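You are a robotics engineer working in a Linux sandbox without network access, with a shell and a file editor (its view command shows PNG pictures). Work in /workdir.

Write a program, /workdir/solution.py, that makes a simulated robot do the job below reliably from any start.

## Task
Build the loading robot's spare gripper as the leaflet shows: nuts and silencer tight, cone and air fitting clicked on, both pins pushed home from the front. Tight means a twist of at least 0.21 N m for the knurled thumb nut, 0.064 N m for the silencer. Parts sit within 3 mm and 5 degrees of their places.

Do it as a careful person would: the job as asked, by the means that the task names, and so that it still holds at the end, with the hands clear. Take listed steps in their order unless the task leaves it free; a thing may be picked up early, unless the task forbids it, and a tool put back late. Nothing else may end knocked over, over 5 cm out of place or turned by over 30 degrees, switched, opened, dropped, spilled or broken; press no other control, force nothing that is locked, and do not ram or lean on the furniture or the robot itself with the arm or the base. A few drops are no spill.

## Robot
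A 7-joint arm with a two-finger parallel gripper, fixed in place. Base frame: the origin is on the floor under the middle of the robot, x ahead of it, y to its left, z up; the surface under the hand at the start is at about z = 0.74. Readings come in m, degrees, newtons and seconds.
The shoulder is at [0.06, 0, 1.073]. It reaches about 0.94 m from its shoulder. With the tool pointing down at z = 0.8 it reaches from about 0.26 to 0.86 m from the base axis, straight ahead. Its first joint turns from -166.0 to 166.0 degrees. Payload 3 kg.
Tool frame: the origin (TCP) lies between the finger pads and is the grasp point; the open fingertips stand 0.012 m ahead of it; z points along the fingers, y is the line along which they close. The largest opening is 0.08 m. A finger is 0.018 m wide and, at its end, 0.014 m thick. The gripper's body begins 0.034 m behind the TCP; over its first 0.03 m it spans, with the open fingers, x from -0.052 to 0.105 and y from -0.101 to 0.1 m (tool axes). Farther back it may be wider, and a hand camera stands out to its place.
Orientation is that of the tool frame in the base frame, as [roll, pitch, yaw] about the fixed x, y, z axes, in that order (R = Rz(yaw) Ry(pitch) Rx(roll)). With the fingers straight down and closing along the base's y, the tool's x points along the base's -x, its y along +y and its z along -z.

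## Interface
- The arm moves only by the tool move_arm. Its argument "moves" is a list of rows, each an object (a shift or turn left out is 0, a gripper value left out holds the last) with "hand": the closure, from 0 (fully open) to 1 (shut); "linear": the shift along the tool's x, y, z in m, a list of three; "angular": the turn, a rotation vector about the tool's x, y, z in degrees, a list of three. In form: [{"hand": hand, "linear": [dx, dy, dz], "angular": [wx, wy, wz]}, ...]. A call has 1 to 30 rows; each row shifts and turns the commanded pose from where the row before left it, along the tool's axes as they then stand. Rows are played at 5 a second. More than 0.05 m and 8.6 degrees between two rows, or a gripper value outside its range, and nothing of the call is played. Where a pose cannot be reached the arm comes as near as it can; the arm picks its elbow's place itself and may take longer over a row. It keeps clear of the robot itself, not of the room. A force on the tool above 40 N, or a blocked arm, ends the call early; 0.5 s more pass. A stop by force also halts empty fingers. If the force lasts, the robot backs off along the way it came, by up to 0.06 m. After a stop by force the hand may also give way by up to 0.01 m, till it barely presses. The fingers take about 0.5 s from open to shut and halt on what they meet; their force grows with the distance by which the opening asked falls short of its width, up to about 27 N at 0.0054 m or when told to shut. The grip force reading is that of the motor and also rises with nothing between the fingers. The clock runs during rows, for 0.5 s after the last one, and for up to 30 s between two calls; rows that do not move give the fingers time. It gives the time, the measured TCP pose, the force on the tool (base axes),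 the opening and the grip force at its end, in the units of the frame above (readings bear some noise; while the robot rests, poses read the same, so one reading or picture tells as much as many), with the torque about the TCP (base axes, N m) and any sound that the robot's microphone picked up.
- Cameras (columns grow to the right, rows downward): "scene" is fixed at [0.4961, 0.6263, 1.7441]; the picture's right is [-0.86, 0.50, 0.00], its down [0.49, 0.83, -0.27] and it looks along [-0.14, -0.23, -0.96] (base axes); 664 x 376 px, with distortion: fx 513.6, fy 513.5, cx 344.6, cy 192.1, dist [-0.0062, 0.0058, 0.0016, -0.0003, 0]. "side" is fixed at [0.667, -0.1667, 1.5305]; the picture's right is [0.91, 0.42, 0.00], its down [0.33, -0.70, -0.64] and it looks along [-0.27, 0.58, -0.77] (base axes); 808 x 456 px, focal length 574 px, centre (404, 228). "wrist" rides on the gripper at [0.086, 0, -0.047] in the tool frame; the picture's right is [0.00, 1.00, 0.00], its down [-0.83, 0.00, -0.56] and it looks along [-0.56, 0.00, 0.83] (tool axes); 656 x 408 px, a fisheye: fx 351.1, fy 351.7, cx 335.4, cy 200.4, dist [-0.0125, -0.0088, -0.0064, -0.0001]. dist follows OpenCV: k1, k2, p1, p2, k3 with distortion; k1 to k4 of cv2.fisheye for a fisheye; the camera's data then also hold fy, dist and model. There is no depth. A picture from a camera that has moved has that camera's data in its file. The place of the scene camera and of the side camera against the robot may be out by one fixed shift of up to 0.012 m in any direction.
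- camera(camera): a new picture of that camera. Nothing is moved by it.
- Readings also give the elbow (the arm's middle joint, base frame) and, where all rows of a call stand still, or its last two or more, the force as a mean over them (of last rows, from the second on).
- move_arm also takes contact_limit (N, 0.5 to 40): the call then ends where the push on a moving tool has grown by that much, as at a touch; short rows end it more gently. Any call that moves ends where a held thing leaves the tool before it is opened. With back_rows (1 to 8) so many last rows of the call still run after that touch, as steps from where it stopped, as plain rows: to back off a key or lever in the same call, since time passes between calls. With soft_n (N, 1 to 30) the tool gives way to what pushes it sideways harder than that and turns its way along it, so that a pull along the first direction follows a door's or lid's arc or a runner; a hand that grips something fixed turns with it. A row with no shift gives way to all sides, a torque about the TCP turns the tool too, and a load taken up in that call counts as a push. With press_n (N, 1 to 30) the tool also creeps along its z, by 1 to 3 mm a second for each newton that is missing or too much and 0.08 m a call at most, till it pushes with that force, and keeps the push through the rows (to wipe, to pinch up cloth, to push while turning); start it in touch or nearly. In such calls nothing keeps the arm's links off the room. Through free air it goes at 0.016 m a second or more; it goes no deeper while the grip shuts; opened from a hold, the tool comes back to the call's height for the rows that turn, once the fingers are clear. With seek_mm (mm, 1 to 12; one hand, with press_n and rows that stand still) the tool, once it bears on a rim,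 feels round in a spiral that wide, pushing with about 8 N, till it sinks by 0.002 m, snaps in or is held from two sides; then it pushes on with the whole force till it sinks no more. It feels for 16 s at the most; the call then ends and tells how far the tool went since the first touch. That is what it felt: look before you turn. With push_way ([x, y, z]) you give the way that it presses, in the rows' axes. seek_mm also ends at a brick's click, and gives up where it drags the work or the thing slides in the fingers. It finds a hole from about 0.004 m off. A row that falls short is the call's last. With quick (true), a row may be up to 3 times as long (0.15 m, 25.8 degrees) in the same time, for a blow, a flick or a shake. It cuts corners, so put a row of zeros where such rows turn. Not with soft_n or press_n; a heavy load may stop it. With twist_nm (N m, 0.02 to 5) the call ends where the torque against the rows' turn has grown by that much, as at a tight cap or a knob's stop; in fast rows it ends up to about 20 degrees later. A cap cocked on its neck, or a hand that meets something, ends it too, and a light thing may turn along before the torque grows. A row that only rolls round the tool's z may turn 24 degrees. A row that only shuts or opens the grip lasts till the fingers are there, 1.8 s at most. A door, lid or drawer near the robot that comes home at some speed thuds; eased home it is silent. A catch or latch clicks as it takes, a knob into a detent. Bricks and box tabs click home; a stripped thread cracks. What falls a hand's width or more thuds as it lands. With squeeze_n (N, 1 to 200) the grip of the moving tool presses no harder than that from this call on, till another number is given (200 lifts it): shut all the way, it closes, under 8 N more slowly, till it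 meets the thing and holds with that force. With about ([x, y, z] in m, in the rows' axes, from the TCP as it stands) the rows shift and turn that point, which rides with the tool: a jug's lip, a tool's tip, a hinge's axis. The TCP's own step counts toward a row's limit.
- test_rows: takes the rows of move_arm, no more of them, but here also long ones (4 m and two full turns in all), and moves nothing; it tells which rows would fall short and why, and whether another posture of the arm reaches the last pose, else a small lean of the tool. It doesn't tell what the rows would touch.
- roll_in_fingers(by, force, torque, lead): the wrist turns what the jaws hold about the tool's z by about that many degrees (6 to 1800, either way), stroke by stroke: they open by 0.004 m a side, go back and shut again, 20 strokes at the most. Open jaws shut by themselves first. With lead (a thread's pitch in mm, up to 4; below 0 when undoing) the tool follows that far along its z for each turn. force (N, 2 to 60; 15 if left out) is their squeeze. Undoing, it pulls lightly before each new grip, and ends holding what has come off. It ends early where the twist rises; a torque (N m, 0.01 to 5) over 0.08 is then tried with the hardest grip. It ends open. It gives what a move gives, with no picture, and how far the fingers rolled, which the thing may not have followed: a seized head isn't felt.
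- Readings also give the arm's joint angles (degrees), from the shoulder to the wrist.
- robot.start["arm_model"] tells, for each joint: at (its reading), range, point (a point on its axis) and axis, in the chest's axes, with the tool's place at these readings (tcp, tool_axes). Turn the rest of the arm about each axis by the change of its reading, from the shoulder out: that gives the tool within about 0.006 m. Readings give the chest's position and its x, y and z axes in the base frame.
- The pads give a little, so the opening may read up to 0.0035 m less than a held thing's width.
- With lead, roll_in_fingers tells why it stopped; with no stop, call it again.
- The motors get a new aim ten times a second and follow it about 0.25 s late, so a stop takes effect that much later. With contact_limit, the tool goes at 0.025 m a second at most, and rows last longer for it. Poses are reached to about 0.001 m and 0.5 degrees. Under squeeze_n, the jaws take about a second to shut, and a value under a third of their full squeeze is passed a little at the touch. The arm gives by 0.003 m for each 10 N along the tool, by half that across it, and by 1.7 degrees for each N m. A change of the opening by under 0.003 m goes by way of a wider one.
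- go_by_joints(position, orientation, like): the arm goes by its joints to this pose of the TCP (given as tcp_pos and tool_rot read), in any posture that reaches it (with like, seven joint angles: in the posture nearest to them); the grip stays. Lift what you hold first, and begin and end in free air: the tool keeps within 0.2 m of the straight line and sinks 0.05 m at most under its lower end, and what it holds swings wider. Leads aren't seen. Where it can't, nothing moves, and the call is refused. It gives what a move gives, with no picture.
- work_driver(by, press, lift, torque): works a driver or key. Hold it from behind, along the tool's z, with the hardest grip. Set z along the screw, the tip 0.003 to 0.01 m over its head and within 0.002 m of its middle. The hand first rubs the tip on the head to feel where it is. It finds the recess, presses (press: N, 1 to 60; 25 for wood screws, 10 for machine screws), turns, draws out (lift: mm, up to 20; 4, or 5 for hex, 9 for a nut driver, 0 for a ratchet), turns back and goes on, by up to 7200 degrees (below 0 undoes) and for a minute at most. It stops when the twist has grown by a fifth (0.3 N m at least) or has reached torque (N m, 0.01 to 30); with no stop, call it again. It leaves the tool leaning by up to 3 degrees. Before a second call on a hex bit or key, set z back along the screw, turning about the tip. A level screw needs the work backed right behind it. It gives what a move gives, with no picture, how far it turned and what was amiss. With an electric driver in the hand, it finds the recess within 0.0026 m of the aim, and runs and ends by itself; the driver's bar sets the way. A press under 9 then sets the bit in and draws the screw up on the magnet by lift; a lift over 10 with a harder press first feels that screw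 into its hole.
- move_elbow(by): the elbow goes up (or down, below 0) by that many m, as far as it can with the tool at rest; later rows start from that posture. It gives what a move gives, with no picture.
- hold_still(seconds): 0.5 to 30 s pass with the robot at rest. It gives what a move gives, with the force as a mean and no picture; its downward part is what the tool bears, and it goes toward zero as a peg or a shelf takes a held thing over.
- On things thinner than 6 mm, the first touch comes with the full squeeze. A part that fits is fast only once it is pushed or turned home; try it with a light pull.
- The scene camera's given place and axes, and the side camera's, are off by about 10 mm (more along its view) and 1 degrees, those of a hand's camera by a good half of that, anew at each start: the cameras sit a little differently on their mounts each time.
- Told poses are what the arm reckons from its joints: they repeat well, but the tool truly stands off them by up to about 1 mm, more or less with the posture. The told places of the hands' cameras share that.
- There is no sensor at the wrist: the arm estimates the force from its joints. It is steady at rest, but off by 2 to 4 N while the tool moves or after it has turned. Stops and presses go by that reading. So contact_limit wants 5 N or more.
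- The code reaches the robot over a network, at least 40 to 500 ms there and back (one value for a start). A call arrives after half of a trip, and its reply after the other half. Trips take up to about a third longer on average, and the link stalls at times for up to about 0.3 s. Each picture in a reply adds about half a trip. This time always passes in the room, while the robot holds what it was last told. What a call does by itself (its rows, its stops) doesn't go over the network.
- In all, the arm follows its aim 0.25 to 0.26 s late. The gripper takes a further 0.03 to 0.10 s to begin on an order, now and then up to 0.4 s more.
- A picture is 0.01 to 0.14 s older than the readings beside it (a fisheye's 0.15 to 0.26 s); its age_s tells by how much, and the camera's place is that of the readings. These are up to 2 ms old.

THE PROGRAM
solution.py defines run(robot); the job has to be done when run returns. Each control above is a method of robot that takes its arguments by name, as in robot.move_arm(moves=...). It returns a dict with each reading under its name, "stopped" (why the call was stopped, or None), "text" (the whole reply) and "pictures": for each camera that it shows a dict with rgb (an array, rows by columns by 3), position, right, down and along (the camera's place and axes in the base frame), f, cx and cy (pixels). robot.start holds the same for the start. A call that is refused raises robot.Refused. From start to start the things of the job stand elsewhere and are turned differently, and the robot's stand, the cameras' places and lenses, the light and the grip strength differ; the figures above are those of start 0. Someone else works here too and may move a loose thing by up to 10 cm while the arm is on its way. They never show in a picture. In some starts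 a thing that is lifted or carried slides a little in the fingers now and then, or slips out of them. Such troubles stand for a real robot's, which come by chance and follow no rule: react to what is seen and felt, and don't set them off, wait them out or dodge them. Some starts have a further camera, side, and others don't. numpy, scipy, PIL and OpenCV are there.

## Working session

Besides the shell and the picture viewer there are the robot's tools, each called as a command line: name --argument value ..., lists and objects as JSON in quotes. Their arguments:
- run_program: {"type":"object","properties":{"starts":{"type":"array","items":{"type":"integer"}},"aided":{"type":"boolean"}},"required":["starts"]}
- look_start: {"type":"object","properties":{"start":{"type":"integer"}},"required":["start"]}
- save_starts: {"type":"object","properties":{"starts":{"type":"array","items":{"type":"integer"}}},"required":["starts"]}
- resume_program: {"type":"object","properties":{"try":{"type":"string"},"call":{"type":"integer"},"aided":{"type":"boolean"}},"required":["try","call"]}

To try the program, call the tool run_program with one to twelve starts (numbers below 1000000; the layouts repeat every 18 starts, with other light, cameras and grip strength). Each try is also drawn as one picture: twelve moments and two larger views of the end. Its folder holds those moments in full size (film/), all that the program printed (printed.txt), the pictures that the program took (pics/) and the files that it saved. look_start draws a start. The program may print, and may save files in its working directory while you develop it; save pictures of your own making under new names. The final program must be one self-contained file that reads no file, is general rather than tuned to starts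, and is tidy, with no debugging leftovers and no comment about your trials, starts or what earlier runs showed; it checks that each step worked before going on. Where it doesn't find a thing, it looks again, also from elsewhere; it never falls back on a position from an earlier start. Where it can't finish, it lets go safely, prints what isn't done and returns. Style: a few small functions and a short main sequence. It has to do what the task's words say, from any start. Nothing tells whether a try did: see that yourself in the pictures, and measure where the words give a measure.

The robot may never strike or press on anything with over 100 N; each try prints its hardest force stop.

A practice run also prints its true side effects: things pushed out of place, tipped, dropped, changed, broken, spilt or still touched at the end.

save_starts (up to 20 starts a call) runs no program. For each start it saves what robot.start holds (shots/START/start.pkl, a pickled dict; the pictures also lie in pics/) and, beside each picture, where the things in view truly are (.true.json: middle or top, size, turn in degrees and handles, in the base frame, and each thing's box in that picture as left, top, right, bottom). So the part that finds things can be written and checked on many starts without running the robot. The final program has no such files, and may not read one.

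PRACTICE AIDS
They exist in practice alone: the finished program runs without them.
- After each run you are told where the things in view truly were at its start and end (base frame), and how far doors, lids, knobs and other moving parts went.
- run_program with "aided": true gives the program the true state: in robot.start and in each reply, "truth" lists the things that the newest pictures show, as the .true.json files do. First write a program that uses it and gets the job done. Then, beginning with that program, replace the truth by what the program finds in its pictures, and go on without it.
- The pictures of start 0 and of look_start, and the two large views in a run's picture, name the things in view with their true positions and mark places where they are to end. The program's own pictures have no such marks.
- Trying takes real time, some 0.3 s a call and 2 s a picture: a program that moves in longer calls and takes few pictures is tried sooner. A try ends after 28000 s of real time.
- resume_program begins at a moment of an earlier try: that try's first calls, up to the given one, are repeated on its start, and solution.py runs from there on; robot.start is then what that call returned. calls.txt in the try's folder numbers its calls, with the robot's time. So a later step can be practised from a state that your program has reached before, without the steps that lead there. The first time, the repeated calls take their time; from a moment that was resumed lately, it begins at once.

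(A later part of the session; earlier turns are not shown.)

```bash
cd /workdir; for s in 18 24 30 32; do echo == $s; n=$(grep -m1 "did not get" runs/012_start$s/trace.txt | cut -d' ' -f1); grep -B3 -m1 "did not get" runs/012_start$s/trace.txt | cut -c1-260; grep -B1 "^$n " runs/012_start$s/log.txt | sed 's/wrist_force.*joint angles/J/' | cut -c1-420; done
```

```text
== 18
#716 1161s   look True [0.91, 0.91] moved [-0.1 -1.5  0.3 -0.4 -1.1 -0. ] err [-0.1  0.1  0.9] tilt 5
#717 1161s   plan pin[190, -125, -15]z0.0 0.83 c14.8 lean 19/37 roll -20/-46 w15 at [-3.8 -7.1 71.1]
#725 1176s   grasp w 14.6 off [-0.1 -0.2  0.  -0.1  0.1 -0.1] F [ 0.1  0.2 -0.2] g 25.4
#727 1181s >> Trying again: the arm did not get to where it was sent.
#726 move_arm n=3 {} t: 1177.0 | tcp_pos: [0.4345, 0.139, 0.7847] | tool_rot: [179.9, 19.1, -134.9] | J: [-85.1, -37.5, 118.7, 150.9, 110.7, 34.7, -108.1]
#727 move_arm n=13 {} t: 1180.7 | tcp_pos: [0.3293, 0.3187, 0.9593] | tool_rot: [-149.7, 17.7, -125.3] | J: [-48.0, -26.2, 111.0, 128.5, 163.2, -32.8, -149.2] | out of reach, approached as far as the arm can: row 12 (row 12: joint 5, 6 at its end (1 is at the shoulder); short by 0.023 m and 3.0 degrees)
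== 24
#599 920s   fasten True  left 0.7 F [-0.6  1.7  5.1]
#603 926s   inspect 0.3 [(0.3, 0.69), (4.4, 0.35), (8.5, 0.32)] err [ 0.4  0.4 -0.3] tilt 0
#603 926s CONE cpu 78
#604 931s >> Trying again: the arm did not get to where it was sent.
#603 camera n=0 {'camera': 'wrist'} taken
#604 move_arm n=17 {} t: 930.9 | tcp_pos: [0.2067, 0.7935, 0.8208] | tool_rot: [-179.7, 0.3, -81.9] | J: [73.7, 80.8, 22.9, 25.4, -23.6, 75.4, -14.5] | out of reach, approached as far as the arm can: row 16 (row 16: the arm is stretched; short by 0.014 m and 1.0 degrees)
== 30
#200 297s   fasten True  left -0.2 F [ 1.  -1.   3.8]
#204 303s   inspect -0.3 [(-0.3, 0.95), (2.5, 0.58), (6.7, 0.39)] err [-0.5 -0.8  0.1] tilt 0
#204 303s PISTON cpu 44
#205 307s >> Trying again: the arm did not get to where it was sent.
#204 camera n=0 {'camera': 'wrist'} taken
#205 move_arm n=16 {} t: 306.8 | tcp_pos: [0.1973, 0.7945, 0.9186] | tool_rot: [180.0, 0.5, -38.2] | J: [80.3, 70.3, -0.8, 28.5, 1.3, 81.0, -62.0] | out of reach, approached as far as the arm can: row 15 (row 15: the arm is stretched; short by 0.012 m and 3.0 degrees)
== 32
#932 1629s   grasp w 14.5 off [-0.4  0.1 -0.3  0.1 -0.2  0. ] F [-1.4 -0.4  0.2] g 38.2
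#933 1630s >> Trying again: the pin slipped out of the fingers.
#934 1631s     ! ['stopped in row 1: the held thing left the tool; the commanded pose is now the measured one']
#934 1631s >> Trying again: the arm did not get to where it was sent.
#933 move_arm n=3 {} t: 1629.9 | tcp_pos: [0.0958, -0.2775, 0.7755] | tool_rot: [-179.9, 3.5, 111.2] | J: [16.6, 46.0, -68.7, 165.8, 102.1, 41.5, -78.6]
#934 move_arm n=14 {} t: 1630.8 | tcp_pos: [0.0959, -0.2779, 0.7754] | tool_rot: [-179.8, 3.5, 111.2] | J: [16.4, 45.7, -68.6, 165.8, 102.1, 41.2, -78.7] | stopped in row 1: the held thing left the tool; the commanded pose is now the measured one
```

```bash
cd /workdir && wc -l src/*.py && cat dev/mk.sh dev/build.sh && cat src/a_geom.py src/b_parts.py
```

```text
  179 src/a_geom.py
   71 src/b_parts.py
  164 src/c_view.py
  128 src/d_arm.py
  110 src/e_base.py
  159 src/f_find.py
   24 src/g_steps.py
  159 src/h_plan.py
   94 src/i_cell.py
  150 src/j_handle.py
  180 src/k_build.py
 1418 total
#!/bin/bash
# mk.sh [run call nsteps] : traced dev build
cd /workdir; python3 - "$@" <<'P'
import sys,pickle
a=sys.argv[1:]
if a:
    st=pickle.load(open(f'runs/{a[0]}/states.pkl','rb'))[int(a[1]),'build']; st.pop('truth')
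    open('/tmp/resume.py','w').write(f'\nRESUME = ({pickle.dumps(st)!r}, {a[1]}, {a[2]})\n')
else: open('/tmp/resume.py','w').write('\nRESUME = None\n')
P
dev/build.sh /tmp/resume.py dev/trace.py
#!/bin/bash
# build.sh [extra dev files...]
cd /workdir; cat src/[a-y]_*.py "$@" > solution.py; python3 -c "import ast;ast.parse(open('solution.py').read())"
"""Builds the spare gripper as its leaflet shows. Lengths are in mm and angles in degrees."""
import copy
import functools
import itertools
from collections import Counter, namedtuple

import cv2
import numpy as np
from scipy.ndimage import maximum_filter1d
from scipy.optimize import least_squares
from scipy.spatial import ConvexHull, cKDTree
from scipy.spatial.transform import Rotation

X, Y, Z = np.eye(3)
COLOURS = ('', 'blue', 'red', 'brass', 'bronze', 'orange', 'black', 'grey', 'cream', 'paper')


class Trouble(Exception):
    """A step that did not work."""


# ---------------------------------------------------------------- poses

def shift(x=0.0, y=0.0, z=0.0):
    T = np.eye(4)
    T[:3, 3] = x, y, z
    return T


def turn(x=0.0, y=0.0, z=0.0):
    T = np.eye(4)
    T[:3, :3] = Rotation.from_rotvec([x, y, z], degrees=True).as_matrix()
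    return T


def frame(axes, origin):
    T = shift(*origin)
    T[:3, :3] = axes
    return T


def nudge(v):
    """The pose given by three shifts and a rotation vector."""
    return shift(*v[:3]) @ turn(*v[3:6])


def gap(A, B):
    """The shifts and rotation vector that lead from A to B, in A's axes."""
    T = np.linalg.inv(A) @ B
    return np.r_[T[:3, 3], Rotation.from_matrix(T[:3, :3]).as_rotvec(degrees=True)]


def carry(T, points):
    return np.asarray(points, float) @ T[:3, :3].T + T[:3, 3]


def unit(v):
    return v / np.maximum(np.linalg.norm(v, axis=-1, keepdims=True), 1e-9)


def heading(v):
    return np.degrees(np.arctan2(v[1], v[0]))


def wrap(angle, period=360.0):
    return (angle + period / 2) % period - period / 2


inv = np.linalg.inv
norm = np.linalg.norm


# ---------------------------------------------------------------- shapes

class Solid:
    """A convex body of one colour, with points along its edges."""

    def __init__(self, colour, corners):
        self.colour, self.corners = colour, np.asarray(corners, float)
        hull = ConvexHull(self.corners)
        self.planes = np.unique(hull.equations.round(5), axis=0)
        normal, rows = hull.equations[:, :3], []
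        for f, k in itertools.product(range(len(normal)), range(3)):
            g = hull.neighbors[f, k]
            if g > f and normal[f] @ normal[g] < 0.9999:
                a, b = self.corners[np.delete(hull.simplices[f], k)]
                n = max(1, round(norm(b - a) / 2.5))
                rows += [np.r_[a + (b - a) * (i + 0.5) / n, unit(b - a), normal[f], normal[g]] for i in range(n)]
        self.edges = np.reshape(rows, (-1, 4, 3))
        self.faces, self.volume = self.corners[hull.simplices], hull.volume

    def skin(self, cell):
        """Points all over the surface."""
        points = []
        for a, b, c in self.faces:
            u, v = np.meshgrid(*[np.linspace(0, 1, int(norm(p - a) / cell) + 2) for p in (b, c)])
            points.append(a + np.outer(u[u + v <= 1], b - a) + np.outer(v[u + v <= 1], c - a))
        points = np.vstack(points)
        return points[np.unique((points / cell).round(), axis=0, return_index=True)[1]]

    def distance(self, points):
        return (points @ self.planes[:, :3].T + self.planes[:, 3]).max(-1)

    def clearance(self, points, far):
        """How near the nearest of the points comes, up to far."""
        close = ((points > self.corners.min(0) - far) & (points < self.corners.max(0) + far)).all(1)
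        return self.distance(points[close]).min(initial=far)

    def hides(self, points, eye):
        """Which of the points this body hides from the eye."""
        outside = points @ self.planes[:, :3].T + self.planes[:, 3] + 0.05
        rate = (eye - points) @ self.planes[:, :3].T
        t = -outside / np.where(abs(rate) < 1e-9, 1e-9, rate)
        return np.where(rate < 0, t, 0).max(1) < np.where(rate >= 0, t, 1).min(1)


def circle(radius, z=0.0, n=32):
    a = np.arange(n) * 2 * np.pi / n
    return np.c_[radius * np.cos(a), radius * np.sin(a), np.full(n, z)]


def lathe(colour, *profile, at=np.eye(4)):
    """A turned body from (radius, height) pairs."""
    return Solid(colour, carry(at, np.vstack([circle(r, z) for r, z in profile])))


def block(colour, xs, ys, zs):
    return Solid(colour, list(itertools.product(xs, ys, zs)))


def rim(radius, at):
    """Edge points of a circle on a flat face, such as the mouth of a hole."""
    out = circle(1.0, n=int(np.clip(radius * 3, 16, 48)))
    up = np.tile(at[:3, 2], (len(out), 1))
    return np.stack([carry(at, out * radius), np.cross(up, out @ at[:3, :3].T), up, np.zeros_like(up)], 1)


def seam(a, b, normal):
    """Edge points of a straight line on a flat face."""
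    a, b = np.array(a, float), np.array(b, float)
    return np.array([[point, unit(b - a), normal, 0 * normal] for point in np.linspace(a, b, round(norm(b - a)))])


class Shape:
    """A part, as convex bodies and the rims of its holes. One can see into a bore from the top."""

    def __init__(self, solids, rims=(), bore=0):
        self.solids, self.bore = solids, bore
        self.edges = np.concatenate([s.edges for s in solids] + list(rims))
        self.colours = np.array([COLOURS.index(s.colour) for s in solids for _ in s.edges] + [0 for r in rims for _ in r])
        self.corners = np.vstack([s.corners for s in solids])
        self.skin = np.vstack([s.skin(np.clip(np.ptp(s.corners, axis=0).max() / 30, 1.5, 8)) for s in solids])
        self.mass = np.average([s.corners.mean(0) for s in solids], 0, [s.volume for s in solids])
        self.middle = (self.corners.min(0) + self.corners.max(0)) / 2

    def hides(self, points, eye):
        hidden = np.any([s.hides(points, eye) for s in self.solids], axis=0)
        if self.bore:
            mouth = points + (eye - points) * (self.corners[:, 2].max() - points[:, 2:]) / (eye[2] - points[:, 2:])
            hidden &= np.maximum(norm(mouth[:, :2], axis=1), norm(points[:, :2], axis=1)) > self.bore - 1
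        return hidden

    def around(self, point, radius):
        """The same shape with only the edges near a point."""
        part, keep = copy.copy(self), norm(self.edges[:, 0] - point, axis=1) < radius
        part.edges, part.colours = self.edges[keep], self.colours[keep]
        return part

    def seen_from(self, eye):
        """The edge points that the eye sees: which they are, and whether each lies on the outline."""
        point, _, a, b = self.edges.transpose(1, 0, 2)
        sight = unit(eye - point)
        fa, fb = (a * sight).sum(1), (b * sight).sum(1)
        flat = self.colours == 0
        outline = ((fa > 0) != (fb > 0)) & ~flat
        crease = (fa > 0.25) & (flat | (fb > 0.25) & ((a * b).sum(1) < 0.5))
        index = np.flatnonzero(outline | crease)
        index = index[~self.hides(point[index], eye)]
        return index, outline[index]


# ---------------------------------------------------------------- the kit
# A part goes in along its -z. The base's origin is under its boss, on its top face; its front is -y.

def chamfered(colour, x, y, z0, z1, cut):
    return Solid(colour, [(sx * (x - c), sy * (y - c), z) for sx in (-1, 1) for sy in (-1, 1)
                          for c, z in ((0, z0), (0, z1 - cut), (cut, z1))])


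SIDES = (-1, 1)
BENCH = -32.0
PORT_X, PORT_Y, STUD_X, POCKET_X = 60.0, -54.0, 80.0, 31.0

BASE = Shape(
    [block('grey', (-96, 96), (-72, 36), (-22, 0)), block('grey', (-113.5, 113.5), (-79.5, 48.5), (BENCH, -22)),
     lathe('grey', (18.4, 0), (18.4, 14.5), (15.5, 17.5))]
    + [lathe('grey', (7, 0), (7, 67), at=shift(s * STUD_X)) for s in SIDES]
    + [lathe('grey', (3.9, 67), (3.9, 88.8), (2.5, 90.3), at=shift(s * STUD_X)) for s in SIDES],
    [rim(r, shift(s * PORT_X, PORT_Y)) for s in SIDES for r in (4.3, 9.1, 12.0)])

SHAPES = {
    'fitting': Shape([lathe('brass', (3, 0), (3.9, 1.5), (3.9, 8.8)), lathe('brass', (7.9, 8.8), (7.9, 15.2)),
                      lathe('black', (7.4, 15.2), (7.4, 31.2)), lathe('blue', (8.5, 31.2), (8.5, 35.6))],
                     [rim(2.8, shift(z=35.6))]),
    'silencer': Shape([lathe('brass', (3, 0), (3.9, 1.5), (3.9, 8.8)), lathe('brass', (8.5, 8.8), (8.5, 20.8)),
                       lathe('bronze', (7.4, 20.8), (6, 37), (4, 39))]),
    'collar': Shape([lathe('black', (25.3, 0), (25.3, 8))], [rim(19, shift(z=8)), rim(19, turn(x=180))]),
    'barrel': Shape([lathe('blue', (23.4, 0), (23.4, 58))], [rim(19, shift(z=58)), rim(19, turn(x=180))], bore=19),
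    'piston': Shape([lathe('grey', (18.4, 0), (18.4, 14)), lathe('grey', (5.7, 14), (5.7, 110), (3.7, 112))]),
    'spring': Shape([lathe('red', (10.2, 0.8), (10.2, 31.2))]),
    'head': Shape([block('orange', (-96.2, 96.2), (-22, 22), (0, 13.7))]
                  + [block('orange', (s * 18.5, s * 43.6), (-22, 22), (13.7, 36)) for s in SIDES],
                  [rim(9.4, shift(z=13.7))] + [rim(4.7, shift(s * STUD_X, 0, 13.7)) for s in SIDES]
                  + [rim(3.6, shift(s * POCKET_X, t * 22, 25) @ turn(x=-90 * t)) for s in SIDES for t in SIDES]),
    'nut': Shape([lathe('brass', (9, 0), (9, 7.2)), lathe('brass', (14.1, 7.2), (14.1, 20.6))],
                 [rim(4.3, shift(z=20.6)), rim(4.3, turn(x=180))]),
    'bush': Shape([lathe('brass', (8.8, 0), (8.8, 12)), lathe('brass', (12.3, 12), (12.3, 37.4))],
                  [rim(6, shift(z=37.4)), rim(6, turn(x=180))]),
    'cone': Shape([lathe('black', (12, 0), (12, 17.7), (5.4, 27.6))]),
    'jaw': Shape([block('grey', (-5.9, 5.9), (-11.5, 11.5), (0.5, 21)), chamfered('grey', 4, 15.8, 21, 85.2, 2)],
                 [rim(3.5, shift(0, t * 11.5, 10.8) @ turn(x=-90 * t)) for t in SIDES]),
    'pin': Shape([lathe('grey', (1, 0), (2.9, 4.9), (2.9, 47.9)), lathe('red', (7.5, 47.9), (7.5, 74.4))]),
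    'pad': Shape([block('black', (-8.4, 8.4), (-20.4, 20.4), (0, 33.8))]),
    'stand': Shape([block('cream', (-105, 105), (-31.7, 31.7), (0, 4))]
                   + [block('cream', (x - 12, x + 12), (-18, 18), (4, 20)) for x in (-80, -20)]
                   + [lathe('cream', (10.5, 4), (10.5, 15.8), at=shift(x)) for x in (35, 85)]),
    'rack': Shape([block('cream', (-55, 55), (-40, 40), (0, 8))]
                  + [block('cream', (s * 22, s * 38), (19, 28), (8, 13)) for s in SIDES]
                  + [block('cream', (x - 1.5, x + 1.5), (-30, -16), (8, 10.5)) for x in (-37.5, -22.5, 22.5, 37.5)]),
    'leaflet': Shape([Solid('paper', [(sx * 210, y + 0.55 * up, 0.835 * up)
                                      for sx in SIDES for y in (0, 3) for up in (0, 300)])]),
    'base': BASE,
}
KIT = dict(fitting=1, silencer=1, collar=1, barrel=1, piston=1, spring=1, head=1, nut=2, bush=1, cone=1,
           jaw=2, pin=2, pad=2)
FLAT_SIDED = ('head', 'jaw', 'pad')
EITHER_END_UP = ('collar', 'barrel', 'spring')


class Thing:
    def __init__(self, kind, pose, score=1.0):
        self.kind, self.shape, self.pose, self.score = kind, SHAPES[kind], pose, score

    @property
    def middle(self):
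        return carry(self.pose, self.shape.middle)

    def overlaps(self, other):
        points = carry(inv(other.pose) @ self.pose, self.shape.skin[::3])
        return np.mean(np.min([solid.distance(points) for solid in other.shape.solids], axis=0) < 1) > 0.15
```

```bash
cd /workdir && cat src/c_view.py src/d_arm.py src/e_base.py
```

```text
# ---------------------------------------------------------------- pictures

def sample(image, pixels):
    flat = np.asarray(pixels, np.float32).reshape(-1, 2)
    rows = np.vstack([flat, np.zeros((1000 - len(flat) % 1000, 2), np.float32)]).reshape(-1, 1000, 2)
    values = cv2.remap(image, rows, None, cv2.INTER_CUBIC, borderMode=cv2.BORDER_CONSTANT)
    return values.reshape((-1,) + image.shape[2:])[:len(flat)].reshape(pixels.shape[:-1] + image.shape[2:])


def ramp(x, low, high):
    return np.clip((x - low) / (high - low), 0, 1)


def stains_of(rgb, mat):
    """For each of COLOURS, how much each pixel has it. Hues and brightness count against the mat's near by."""
    r, g, b = np.moveaxis(np.log((rgb + 8) / (mat + 8), dtype=np.float32), 2, 0)
    warmth, pallor, light = r - b, (r + b) / 2 - g, (r + g + b) / 3
    bare = np.float32((abs(warmth) < 0.08) & (abs(pallor) < 0.035) & (light > -0.6))
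    light -= cv2.blur(light * bare, (151, 151)) / (cv2.blur(bare, (151, 151)) + 0.02)
    warm, ruddy, plain = ramp(warmth, 0.32, 0.5), ramp(pallor, 0.22, 0.36), ramp(abs(warmth), 0.45, 0.25)
    yellowish, pale = ramp(pallor + 0.2 * warmth, 0.18, 0.1), ramp(pallor, 0.025, 0.06) * plain
    maps = {'': 0 * light,
            'blue': ramp(-warmth, 0.25, 0.55),
            'red': warm * ruddy,
            'brass': warm * yellowish,
            'bronze': warm * (1 - ruddy) * ramp(warmth, 1.2, 1.0),
            'orange': ramp(warmth, 0.45, 0.7) * (1 - ruddy) * (1 - yellowish),
            'black': np.maximum(pale * ramp(light, -0.35, -0.65), plain * ramp(light, -0.55, -0.85)),
            'grey': pale * ramp(warmth, 0.11, 0.05) * ramp(light, -1.05, -0.8),
            'cream': pale * ramp(warmth, 0.05, 0.11) * ramp(light, -0.7, -0.45),
            'paper': pale * ramp(light, -0.7, -0.45)}
    return np.array([255 * maps[colour] for colour in COLOURS], np.uint8)


class View:
    """A picture of the wrist camera. Its true pose is the told one times the mount's error."""

    def __init__(self, picture, opening, mount, mat):
        self.picture, self.opening = picture, opening
        axes = Rotation.from_matrix(np.c_[picture['right'], picture['down'], picture['along']]).as_matrix()
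        self.told = frame(axes, np.array(picture['position']) * 1000)
        self.pose = self.told @ mount
        self.focal = np.array([picture['f'], picture['fy']])
        self.centre = np.array([picture['cx'], picture['cy']])
        self.bend = np.r_[picture['dist'][::-1], 1]
        rgb = cv2.GaussianBlur(picture['rgb'].astype(np.float32), (0, 0), 0.6)
        self.tone = 2 * rgb - rgb.mean(2, keepdims=True)
        self.stains = stains_of(cv2.GaussianBlur(rgb, (0, 0), 0.6), mat)
        self.free = self.beside_fingers(opening, CAMERA @ mount)
        self.screens = []

    def beside_fingers(self, opening, camera):
        """A mask of the pixels that show the room."""
        free = np.zeros(self.tone.shape[:2], np.uint8)
        free[3:-3, 3:-3] = 1
        rows, columns = np.indices(free.shape)
        free[np.hypot(columns - self.centre[0], rows - self.centre[1]) > 0.96 * self.focal[0]] = 0
        for finger in finger_corners(opening, 1.0):
            cv2.fillConvexPoly(free, cv2.convexHull(self.pixels(carry(inv(camera), finger)).astype(np.int32)), 0)
        return free

    def unmasked(self):
        view = copy.copy(self)
        view.free = np.ones_like(self.free)
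        return view

    def pixels(self, points):
        """Where points given in the camera's frame show."""
        r = np.hypot(points[..., 0], points[..., 1])
        angle = np.minimum(np.arctan2(r, points[..., 2]), 1.35)
        bent = angle * np.polyval(self.bend, angle * angle) / np.maximum(r, 1e-9)
        return self.centre + self.focal * points[..., :2] * bent[..., None]

    def project(self, points):
        return self.pixels(carry(inv(self.pose), points))

    def cells(self, pixels):
        """The row and column of each pixel."""
        return tuple(np.clip(pixels[..., 1 - k] + 0.5, 0, self.free.shape[k] - 1).astype(int) for k in (0, 1))

    def shows(self, pixels):
        return self.free[self.cells(pixels)] > 0

    def stain(self, colour, points):
        """How much each point has the colour (an index into COLOURS), and whether it is in sight."""
        cells = self.cells(self.project(points))
        return self.stains[(colour,) + cells] / 255, self.free[cells] > 0

    def edges_of(self, shape, T):
        """The edge points in sight of a shape posed at T in the camera's frame, and whether each is on its outline."""
        index, outer = shape.seen_from(inv(T)[:3, 3])
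        for screen in self.screens:
            into = inv(screen.pose) @ self.pose
            keep = ~screen.shape.hides(carry(into @ T, shape.edges[index, 0]), into[:3, 3])
            index, outer = index[keep], outer[keep]
        return index, outer

    def outline(self, shape, T):
        """The same as indices, pixels and normals."""
        index, _ = self.edges_of(shape, T)
        point, tangent = shape.edges[index, 0], shape.edges[index, 1]
        at = self.pixels(carry(T, point))
        along = unit(self.pixels(carry(T, point + 0.1 * tangent)) - at)
        return index, at, np.c_[-along[:, 1], along[:, 0]]

    def edges_near(self, shape, T, reach):
        """The picture's edges within reach of a shape's: index, pixel, normal and weight of each."""
        index, at, normal = self.outline(shape, T)
        steps = np.arange(-reach - 1, reach + 1.01, 0.5)
        line = at[:, None] + steps[:, None] * normal[:, None]
        keep = self.shows(line).all(1)
        index, at, normal = index[keep], at[keep], normal[keep]
        profile = sample(self.tone, line[keep])
        slope = norm(profile[:, 2:] - profile[:, :-2], axis=2)
        before, here, after, steps = slope[:, :-2], slope[:, 1:-1], slope[:, 2:], steps[2:-2]
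        peak = (here >= before) & (here > after)
        best = np.arange(len(at)), (np.sqrt(here) * peak * np.exp(-0.85 * (steps / reach) ** 2)).argmax(1)
        bulge = np.minimum(before[best] - 2 * here[best] + after[best], -1e-6)
        offset = steps[best[1]] + np.clip(0.25 * (before[best] - after[best]) / bulge, -0.5, 0.5)
        return index, at + offset[:, None] * normal, normal, np.clip((here[best] - 4) / 20, 0, 1) * peak[best]


def fit(place, spread, reaches=(5, 3, 2, 1.5, 1.5)):
    """Lays shapes on the pictures' edges. place(x) lists (view, shape, pose in the camera's frame).

    x starts at zero and is expected within spread. Returns x and the share of edge points that agree.
    """
    x, prior = np.zeros(len(spread)), 1 / np.square(spread)
    for reach in reaches:
        found = [view.edges_near(shape, T, reach) for view, shape, T in place(x)]
        clear = np.concatenate([edge[3] for edge in found])

        def misses(x):
            return np.concatenate([((view.pixels(carry(T, shape.edges[i, 0])) - at) * normal).sum(1)
                                   for (view, shape, T), (i, at, normal, _) in zip(place(x), found)])

        miss = misses(x)
        J = np.array([(misses(x + 0.01 * e) - miss) / 0.01 for e in np.eye(len(x))]).T
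        step = np.zeros(len(x))
        for _ in range(6):
            weight = clear / (1 + ((miss + J @ step) / (0.3 * reach)) ** 2)
            step = -np.linalg.solve(J.T * weight @ J + np.diag(prior), J.T @ (weight * miss) + prior * x)
        x = x + step
    return x, np.sum((abs(miss + J @ step) < 0.9) & (clear > 0.15)) / max(len(miss), 12)


def colour_match(views, shape, T, offsets=np.zeros((1, 3)), band=1.6):
    """For each offset of a shape from T: how much of its colour lies just inside its outline, and just outside."""
    inside, outside, count = np.zeros((3, len(offsets)))
    for view in views:
        eye = (inv(T) @ view.pose)[:3, 3]
        index, outer = view.edges_of(shape, inv(view.pose) @ T)
        index = index[outer][::1 + outer.sum() // 50]
        point, tangent, a, b = shape.edges[index].transpose(1, 0, 2)
        out = band * unit(np.cross(tangent, point - eye))
        out *= np.sign((out * (a + b)).sum(1, keepdims=True))
        keep = ~shape.hides(eye + 3 * (point + out - eye), eye)
        (within, seen), (without, clear) = [
            view.stain(shape.colours[index[keep]], carry(T, (point + s * out)[keep]) + offsets[:, None]) for s in SIDES]
        seen &= clear
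        inside, outside, count = inside + (within * seen).sum(1), outside + (without * seen).sum(1), count + seen.sum(1)
    return inside / (count + 3), outside / (count + 3)


# ---------------------------------------------------------------- the arm

DOWN = turn(y=180)
CAMERA = shift(85.85, 0, -47.35) @ turn(y=-34.2) @ turn(z=90)
SHOULDER = np.array([60.0, 0.0, 1073.0])
FULL_OPENING = 80.0
GIVE = 0.33  # how far the arm yields to each newton


def finger_corners(opening, margin=0.0):
    """The corners of the convex pieces of both fingers, in the tool's frame."""
    sections = ((12, 9, 0, 11), (-12, 9, 0, 15), (-36, 11, 2, 27))
    return [np.array([(sx * (x + margin), side * (opening / 2 + y), z + margin) for z, x, inner, outer in piece
                      for sx in SIDES for y in (inner - margin, outer + margin)])
            for side in SIDES for piece in (sections[:2], sections[1:])]


def hand_at(point, yaw, tilt=0.0):
    """The tool at a point, fingers down, its camera facing yaw; tilt swings the fingers that way."""
    return shift(*point) @ turn(z=yaw) @ turn(y=-tilt) @ DOWN


def looking_at(point, distance, yaw, tilt=0.0):
    T = hand_at(point, yaw, tilt)
    return shift(*(point - carry(T @ CAMERA, [0, 0, distance]))) @ T


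def raised(T, z):
    return shift(z=max(z - T[2, 3], 0)) @ T


def wrist_roll(T):
    """How far the hand is turned from the middle of the last joint's range."""
    return wrap(heading((T[1, 1] - T[0, 0], -T[1, 0] - T[0, 1])) - heading(T[:3, 3] - SHOULDER) - 45)


def between(A, B, step, swing):
    """Poses on the straight way from A to B, turning the way round that the wrist allows."""
    ends = []
    for T in (A, B):
        yaw = wrist_roll(T) + heading(T[:3, 3] - SHOULDER) + 45
        ends.append(np.r_[T[:3, 3], yaw, gap(turn(z=yaw), T @ DOWN)[3:]])
    way = ends[1] - ends[0]
    n = max(1, int(np.ceil(max(norm(way[:3]) / step, norm(way[3:]) / swing))))
    return [shift(*v[:3]) @ turn(z=v[3]) @ turn(*v[4:]) @ DOWN for v in ends[0] + np.outer(np.arange(1, n + 1) / n, way)]


def rows_through(start, targets, step=48.0, swing=8.2):
    poses = [start]
    for target in targets:
        poses += between(poses[-1], target, step, swing)
    gaps = [gap(A, B) for A, B in zip(poses, poses[1:])]
    return [{'linear': (g[:3] / 1000).tolist(), 'angular': g[3:].tolist()} for g in gaps]


class Arm:
    """Moves the tool by absolute poses and keeps the latest readings."""

    def __init__(self, robot):
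        self.robot, self.mount, self.mat = robot, np.eye(4), np.array([120.0, 135.0, 115.0])
        self.sounds = ''
        self.read(robot.start)

    def read(self, reply):
        """Takes in a reply; True if its call ran to the end."""
        self.pose = frame(Rotation.from_euler('xyz', reply['tool_rot'], degrees=True).as_matrix(),
                          np.array(reply['tcp_pos']) * 1000)
        self.opening = reply['gripper_width'] * 1000
        self.force = np.array(reply.get('mean force', reply['wrist_force']))
        self.sounds += ''.join(line for line in reply.get('text', '').split('\n') if line.startswith('heard'))
        return not reply.get('stopped')

    def play(self, rows, **options):
        """False if something ended the rows early."""
        return all(self.read(self.robot.move_arm(moves=rows[first:first + 30], **options))
                   for first in range(0, len(rows), 30))

    def move(self, *targets, step=48.0, rest=1, **options):
        """Goes through the targets; False if it did not get to the last one."""
        done = self.play(rows_through(self.pose, targets, step) + [{}] * rest, **options)
        return done and abs(gap(self.pose, targets[-1])).max() < 8

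    def roll(self, angle, **options):
        """Turns the tool about its own z."""
        count = int(abs(angle) // 23) + 1
        return self.play([{'angular': [0, 0, angle / count]}] * count, **options)

    def feel(self, target, step=2.0):
        """Goes slowly toward the target; False if it touched something on the way."""
        return self.move(target, step=step, contact_limit=6 if step < 3 else 8)

    def press(self, way, force, *targets, **options):
        """Pushes along a way in the base frame, through the targets if any, and then eases off."""
        rows = rows_through(self.pose, targets) or [{}] * 7
        self.play(rows, press_n=force, push_way=(way @ self.pose[:3, :3]).round(4).tolist(), **options)
        self.move(shift(*way * min(self.force @ way, 0) * GIVE) @ self.pose)

    def settle(self, target):
        """Takes out what the last move left of the way to the target."""
        for _ in range(2):
            if abs(target - self.pose)[:3, 3].max() > 0.6 or abs(gap(self.pose, target)[3:]).max() > 0.5:
                self.move(target)

    def travel(self, target, height):
        """Up to the height, across and down to the target."""
        if not self.move(raised(self.pose, height), raised(target, height), target):
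            raise Trouble('the arm did not get to where it was sent')

    def reaches(self, *targets):
        try:
            reply = self.robot.test_rows(moves=rows_through(self.pose, targets, 400.0, 45.0))
        except self.robot.Refused:
            return False
        return 'would fall short: row' not in reply['text']

    def grip(self, opening, squeeze=200):
        """Sets the fingers' opening; False if a force stopped them."""
        return self.play([{'hand': float(np.clip(1 - opening / FULL_OPENING, 0, 1))}], squeeze_n=squeeze)

    def view(self, picture, opening):
        return View(picture, opening, self.mount, self.mat)

    def look(self):
        view = self.view(self.robot.camera(camera='wrist')['pictures']['wrist'], self.opening)
        self.pose = view.told @ inv(CAMERA)
        return view


# ---------------------------------------------------------------- finding the base and the camera's mount

BENCH_GUESS = 740.0
OPEN_FINGERS = Shape([block('', (-1, 1), (-1, 1), (-61, -60))],
                     [seam((9, s * y, -4), (9, s * y, 7), X) for s in SIDES for y in (49.3, 54.3)]
                     + [seam((9, s * 43, 9.75), (9, s * 49, 9.75), X) for s in SIDES])


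def grid(T, xs, ys, cell):
    """The points of a rectangle in T's xy plane, as rows by columns."""
    x, y = np.meshgrid(np.arange(*xs, cell), np.arange(*ys, cell))
    return carry(T, np.dstack([x, y, 0 * x]))


def ports_in(view):
    """The middles of the blue and the yellow ring round the base's two ports, or None."""
    points = grid(shift(*view.pose[:2, 3], BENCH_GUESS - BENCH), (-350, 350), (-350, 350), 1.0)
    pixels = view.project(points)
    rgb = view.picture['rgb'][view.cells(pixels)] + 20.0
    blueness = (rgb[..., 2] - rgb[..., :2].mean(2)) / rgb.mean(2) * view.shows(pixels)
    r = np.hypot(*np.mgrid[-18:19, -18:19])
    bands = [(abs(r - middle) < 1.5).astype(np.float32) for middle in (10.5, 6.5, 15)]
    ring, inside, outside = [cv2.filter2D(blueness.astype(np.float32), -1, band / band.sum()) for band in bands]
    peaks = []
    for score in (ring - np.maximum(inside, outside), np.minimum(inside, outside) - ring):
        top = (score == cv2.dilate(score, np.ones((15, 15)))) & (score > 0.09)
        peaks.append(list(zip(score[top], outside[top], points[top])))
    pairs = [(a * b, p, q) for (a, by_p, p), (b, by_q, q) in itertools.product(*peaks)
             if abs(norm(p - q) - 2 * PORT_X) < 15 and abs(by_p - by_q) < 0.2 and abs(by_p + by_q) < 0.6]
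    return np.array(max(pairs, key=lambda pair: pair[0])[1:]) if pairs else None


def base_at(ports):
    return shift(*ports.mean(0)) @ turn(z=heading(ports[1] - ports[0])) @ shift(y=-PORT_Y)


def search_base(arm):
    """Sweeps over the bench, beginning where the scene camera looks, till the ports show."""
    scene = arm.robot.start['pictures']['scene']
    eye, along = np.array(scene['position']) * 1000, np.array(scene['along'])
    first = heading(eye + along * (BENCH_GUESS - eye[2]) / along[2] - SHOULDER)
    for radius, offset in itertools.product((470, 380, 580), (0, -30, 30, -60, 60, -90, 90)):
        azimuth = float(np.clip(first + offset, -130, 130))
        arm.travel(hand_at(carry(shift(SHOULDER[0]) @ turn(z=azimuth), [radius, 0, 1050]), azimuth, -15), 1050)
        ports = ports_in(arm.look())
        if ports is not None and (ports.mean(0) - SHOULDER) @ base_at(ports)[:3, 1] > 0:
            return base_at(ports)
    raise Trouble('the base is not to be seen')


def calibrate(views, base):
    """The base's pose and the camera's error on its mount, from pictures of the base."""
    seen = [(view, ports_in(view)) for view in views]
    seen = [(view, view.project(ports)) for view, ports in seen
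            if ports is not None and norm(base_at(ports)[:3, 3] - base[:3, 3]) < 30]
    if len(seen) < 4:
        raise Trouble('the base shows in too few pictures')
    spread = np.r_[10, 10, 10, 1e-3, 1e-3, 3, 8, 8, 12, 1, 1, 1]
    ports = [(s * PORT_X, PORT_Y, 0) for s in SIDES]

    def place(x):
        return [(view, BASE, inv(view.told @ nudge(x[6:])) @ base @ nudge(x[:6])) for view, _ in seen]

    def misses(x):
        return np.r_[np.ravel([view.pixels(carry(T, ports)) - at for (view, _, T), (_, at) in zip(place(x), seen)]),
                     x / spread]

    def with_fingers(x):
        return place(x) + [(view.unmasked(), OPEN_FINGERS, inv(CAMERA @ nudge(x[6:]))) for view in views]

    found = least_squares(misses, np.zeros(12), loss='soft_l1').x
    for scene, reaches in ((place, (3, 2, 1.5)), (with_fingers, (4, 3, 2, 1.5, 1.5))):
        fine, share = fit(lambda x: scene(found + x), spread, reaches)
        found = found + fine
    if share < 0.4:
        raise Trouble('the base does not look as it should')
    return base @ nudge(found[:6]), nudge(found[6:])


def circle_base(arm, base):
    """Pictures of the base from several sides and distances."""
    middle, facing = carry(base, [0, -35, 0]), heading(base[:3, 3] - SHOULDER)
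    views = []
    for distance, yaw, tilt in ((225, -80, -10), (235, -30, 15), (200, 0, -28), (235, 40, 12), (225, 100, -10)):
        arm.travel(looking_at(middle, distance, facing + yaw, tilt), base[2, 3] + 125)
        views.append(arm.look())
    return views


def overlook(base, x, y, tilt):
    """A pose for a picture of the bench from over a point in the base's frame, or as near to it as is in reach."""
    out = carry(base, [x, y, 0]) - SHOULDER
    radius, azimuth = np.clip(np.hypot(*out[:2]), 240, 560), heading(out)
    spot = carry(shift(SHOULDER[0]) @ turn(z=azimuth), [radius, 0, base[2, 3] + 275])
    return looking_at(spot, 0, azimuth, tilt)


def overview(base):
    spots = [(x, 30, -12) for x in (-400, -200, 0, 200, 400)] + [(x, -170, -22) for x in (340, 110, -110, -340)]
    return [overlook(base, *spot) for spot in spots]


def mat_colour(views, base):
    points = grid(base @ shift(z=BENCH), (-420, 420), (-200, 120), 6.0).reshape(-1, 3)
    rgb = np.vstack([view.picture['rgb'][view.cells(pixels[view.shows(pixels)])] + 0.0
                     for view in views for pixels in [view.project(points)]])
    greenness = (rgb[:, 1] + 8) / (rgb[:, ::2].max(1) + 8)
    return np.median(rgb[greenness > np.percentile(greenness, 40)], axis=0)
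```

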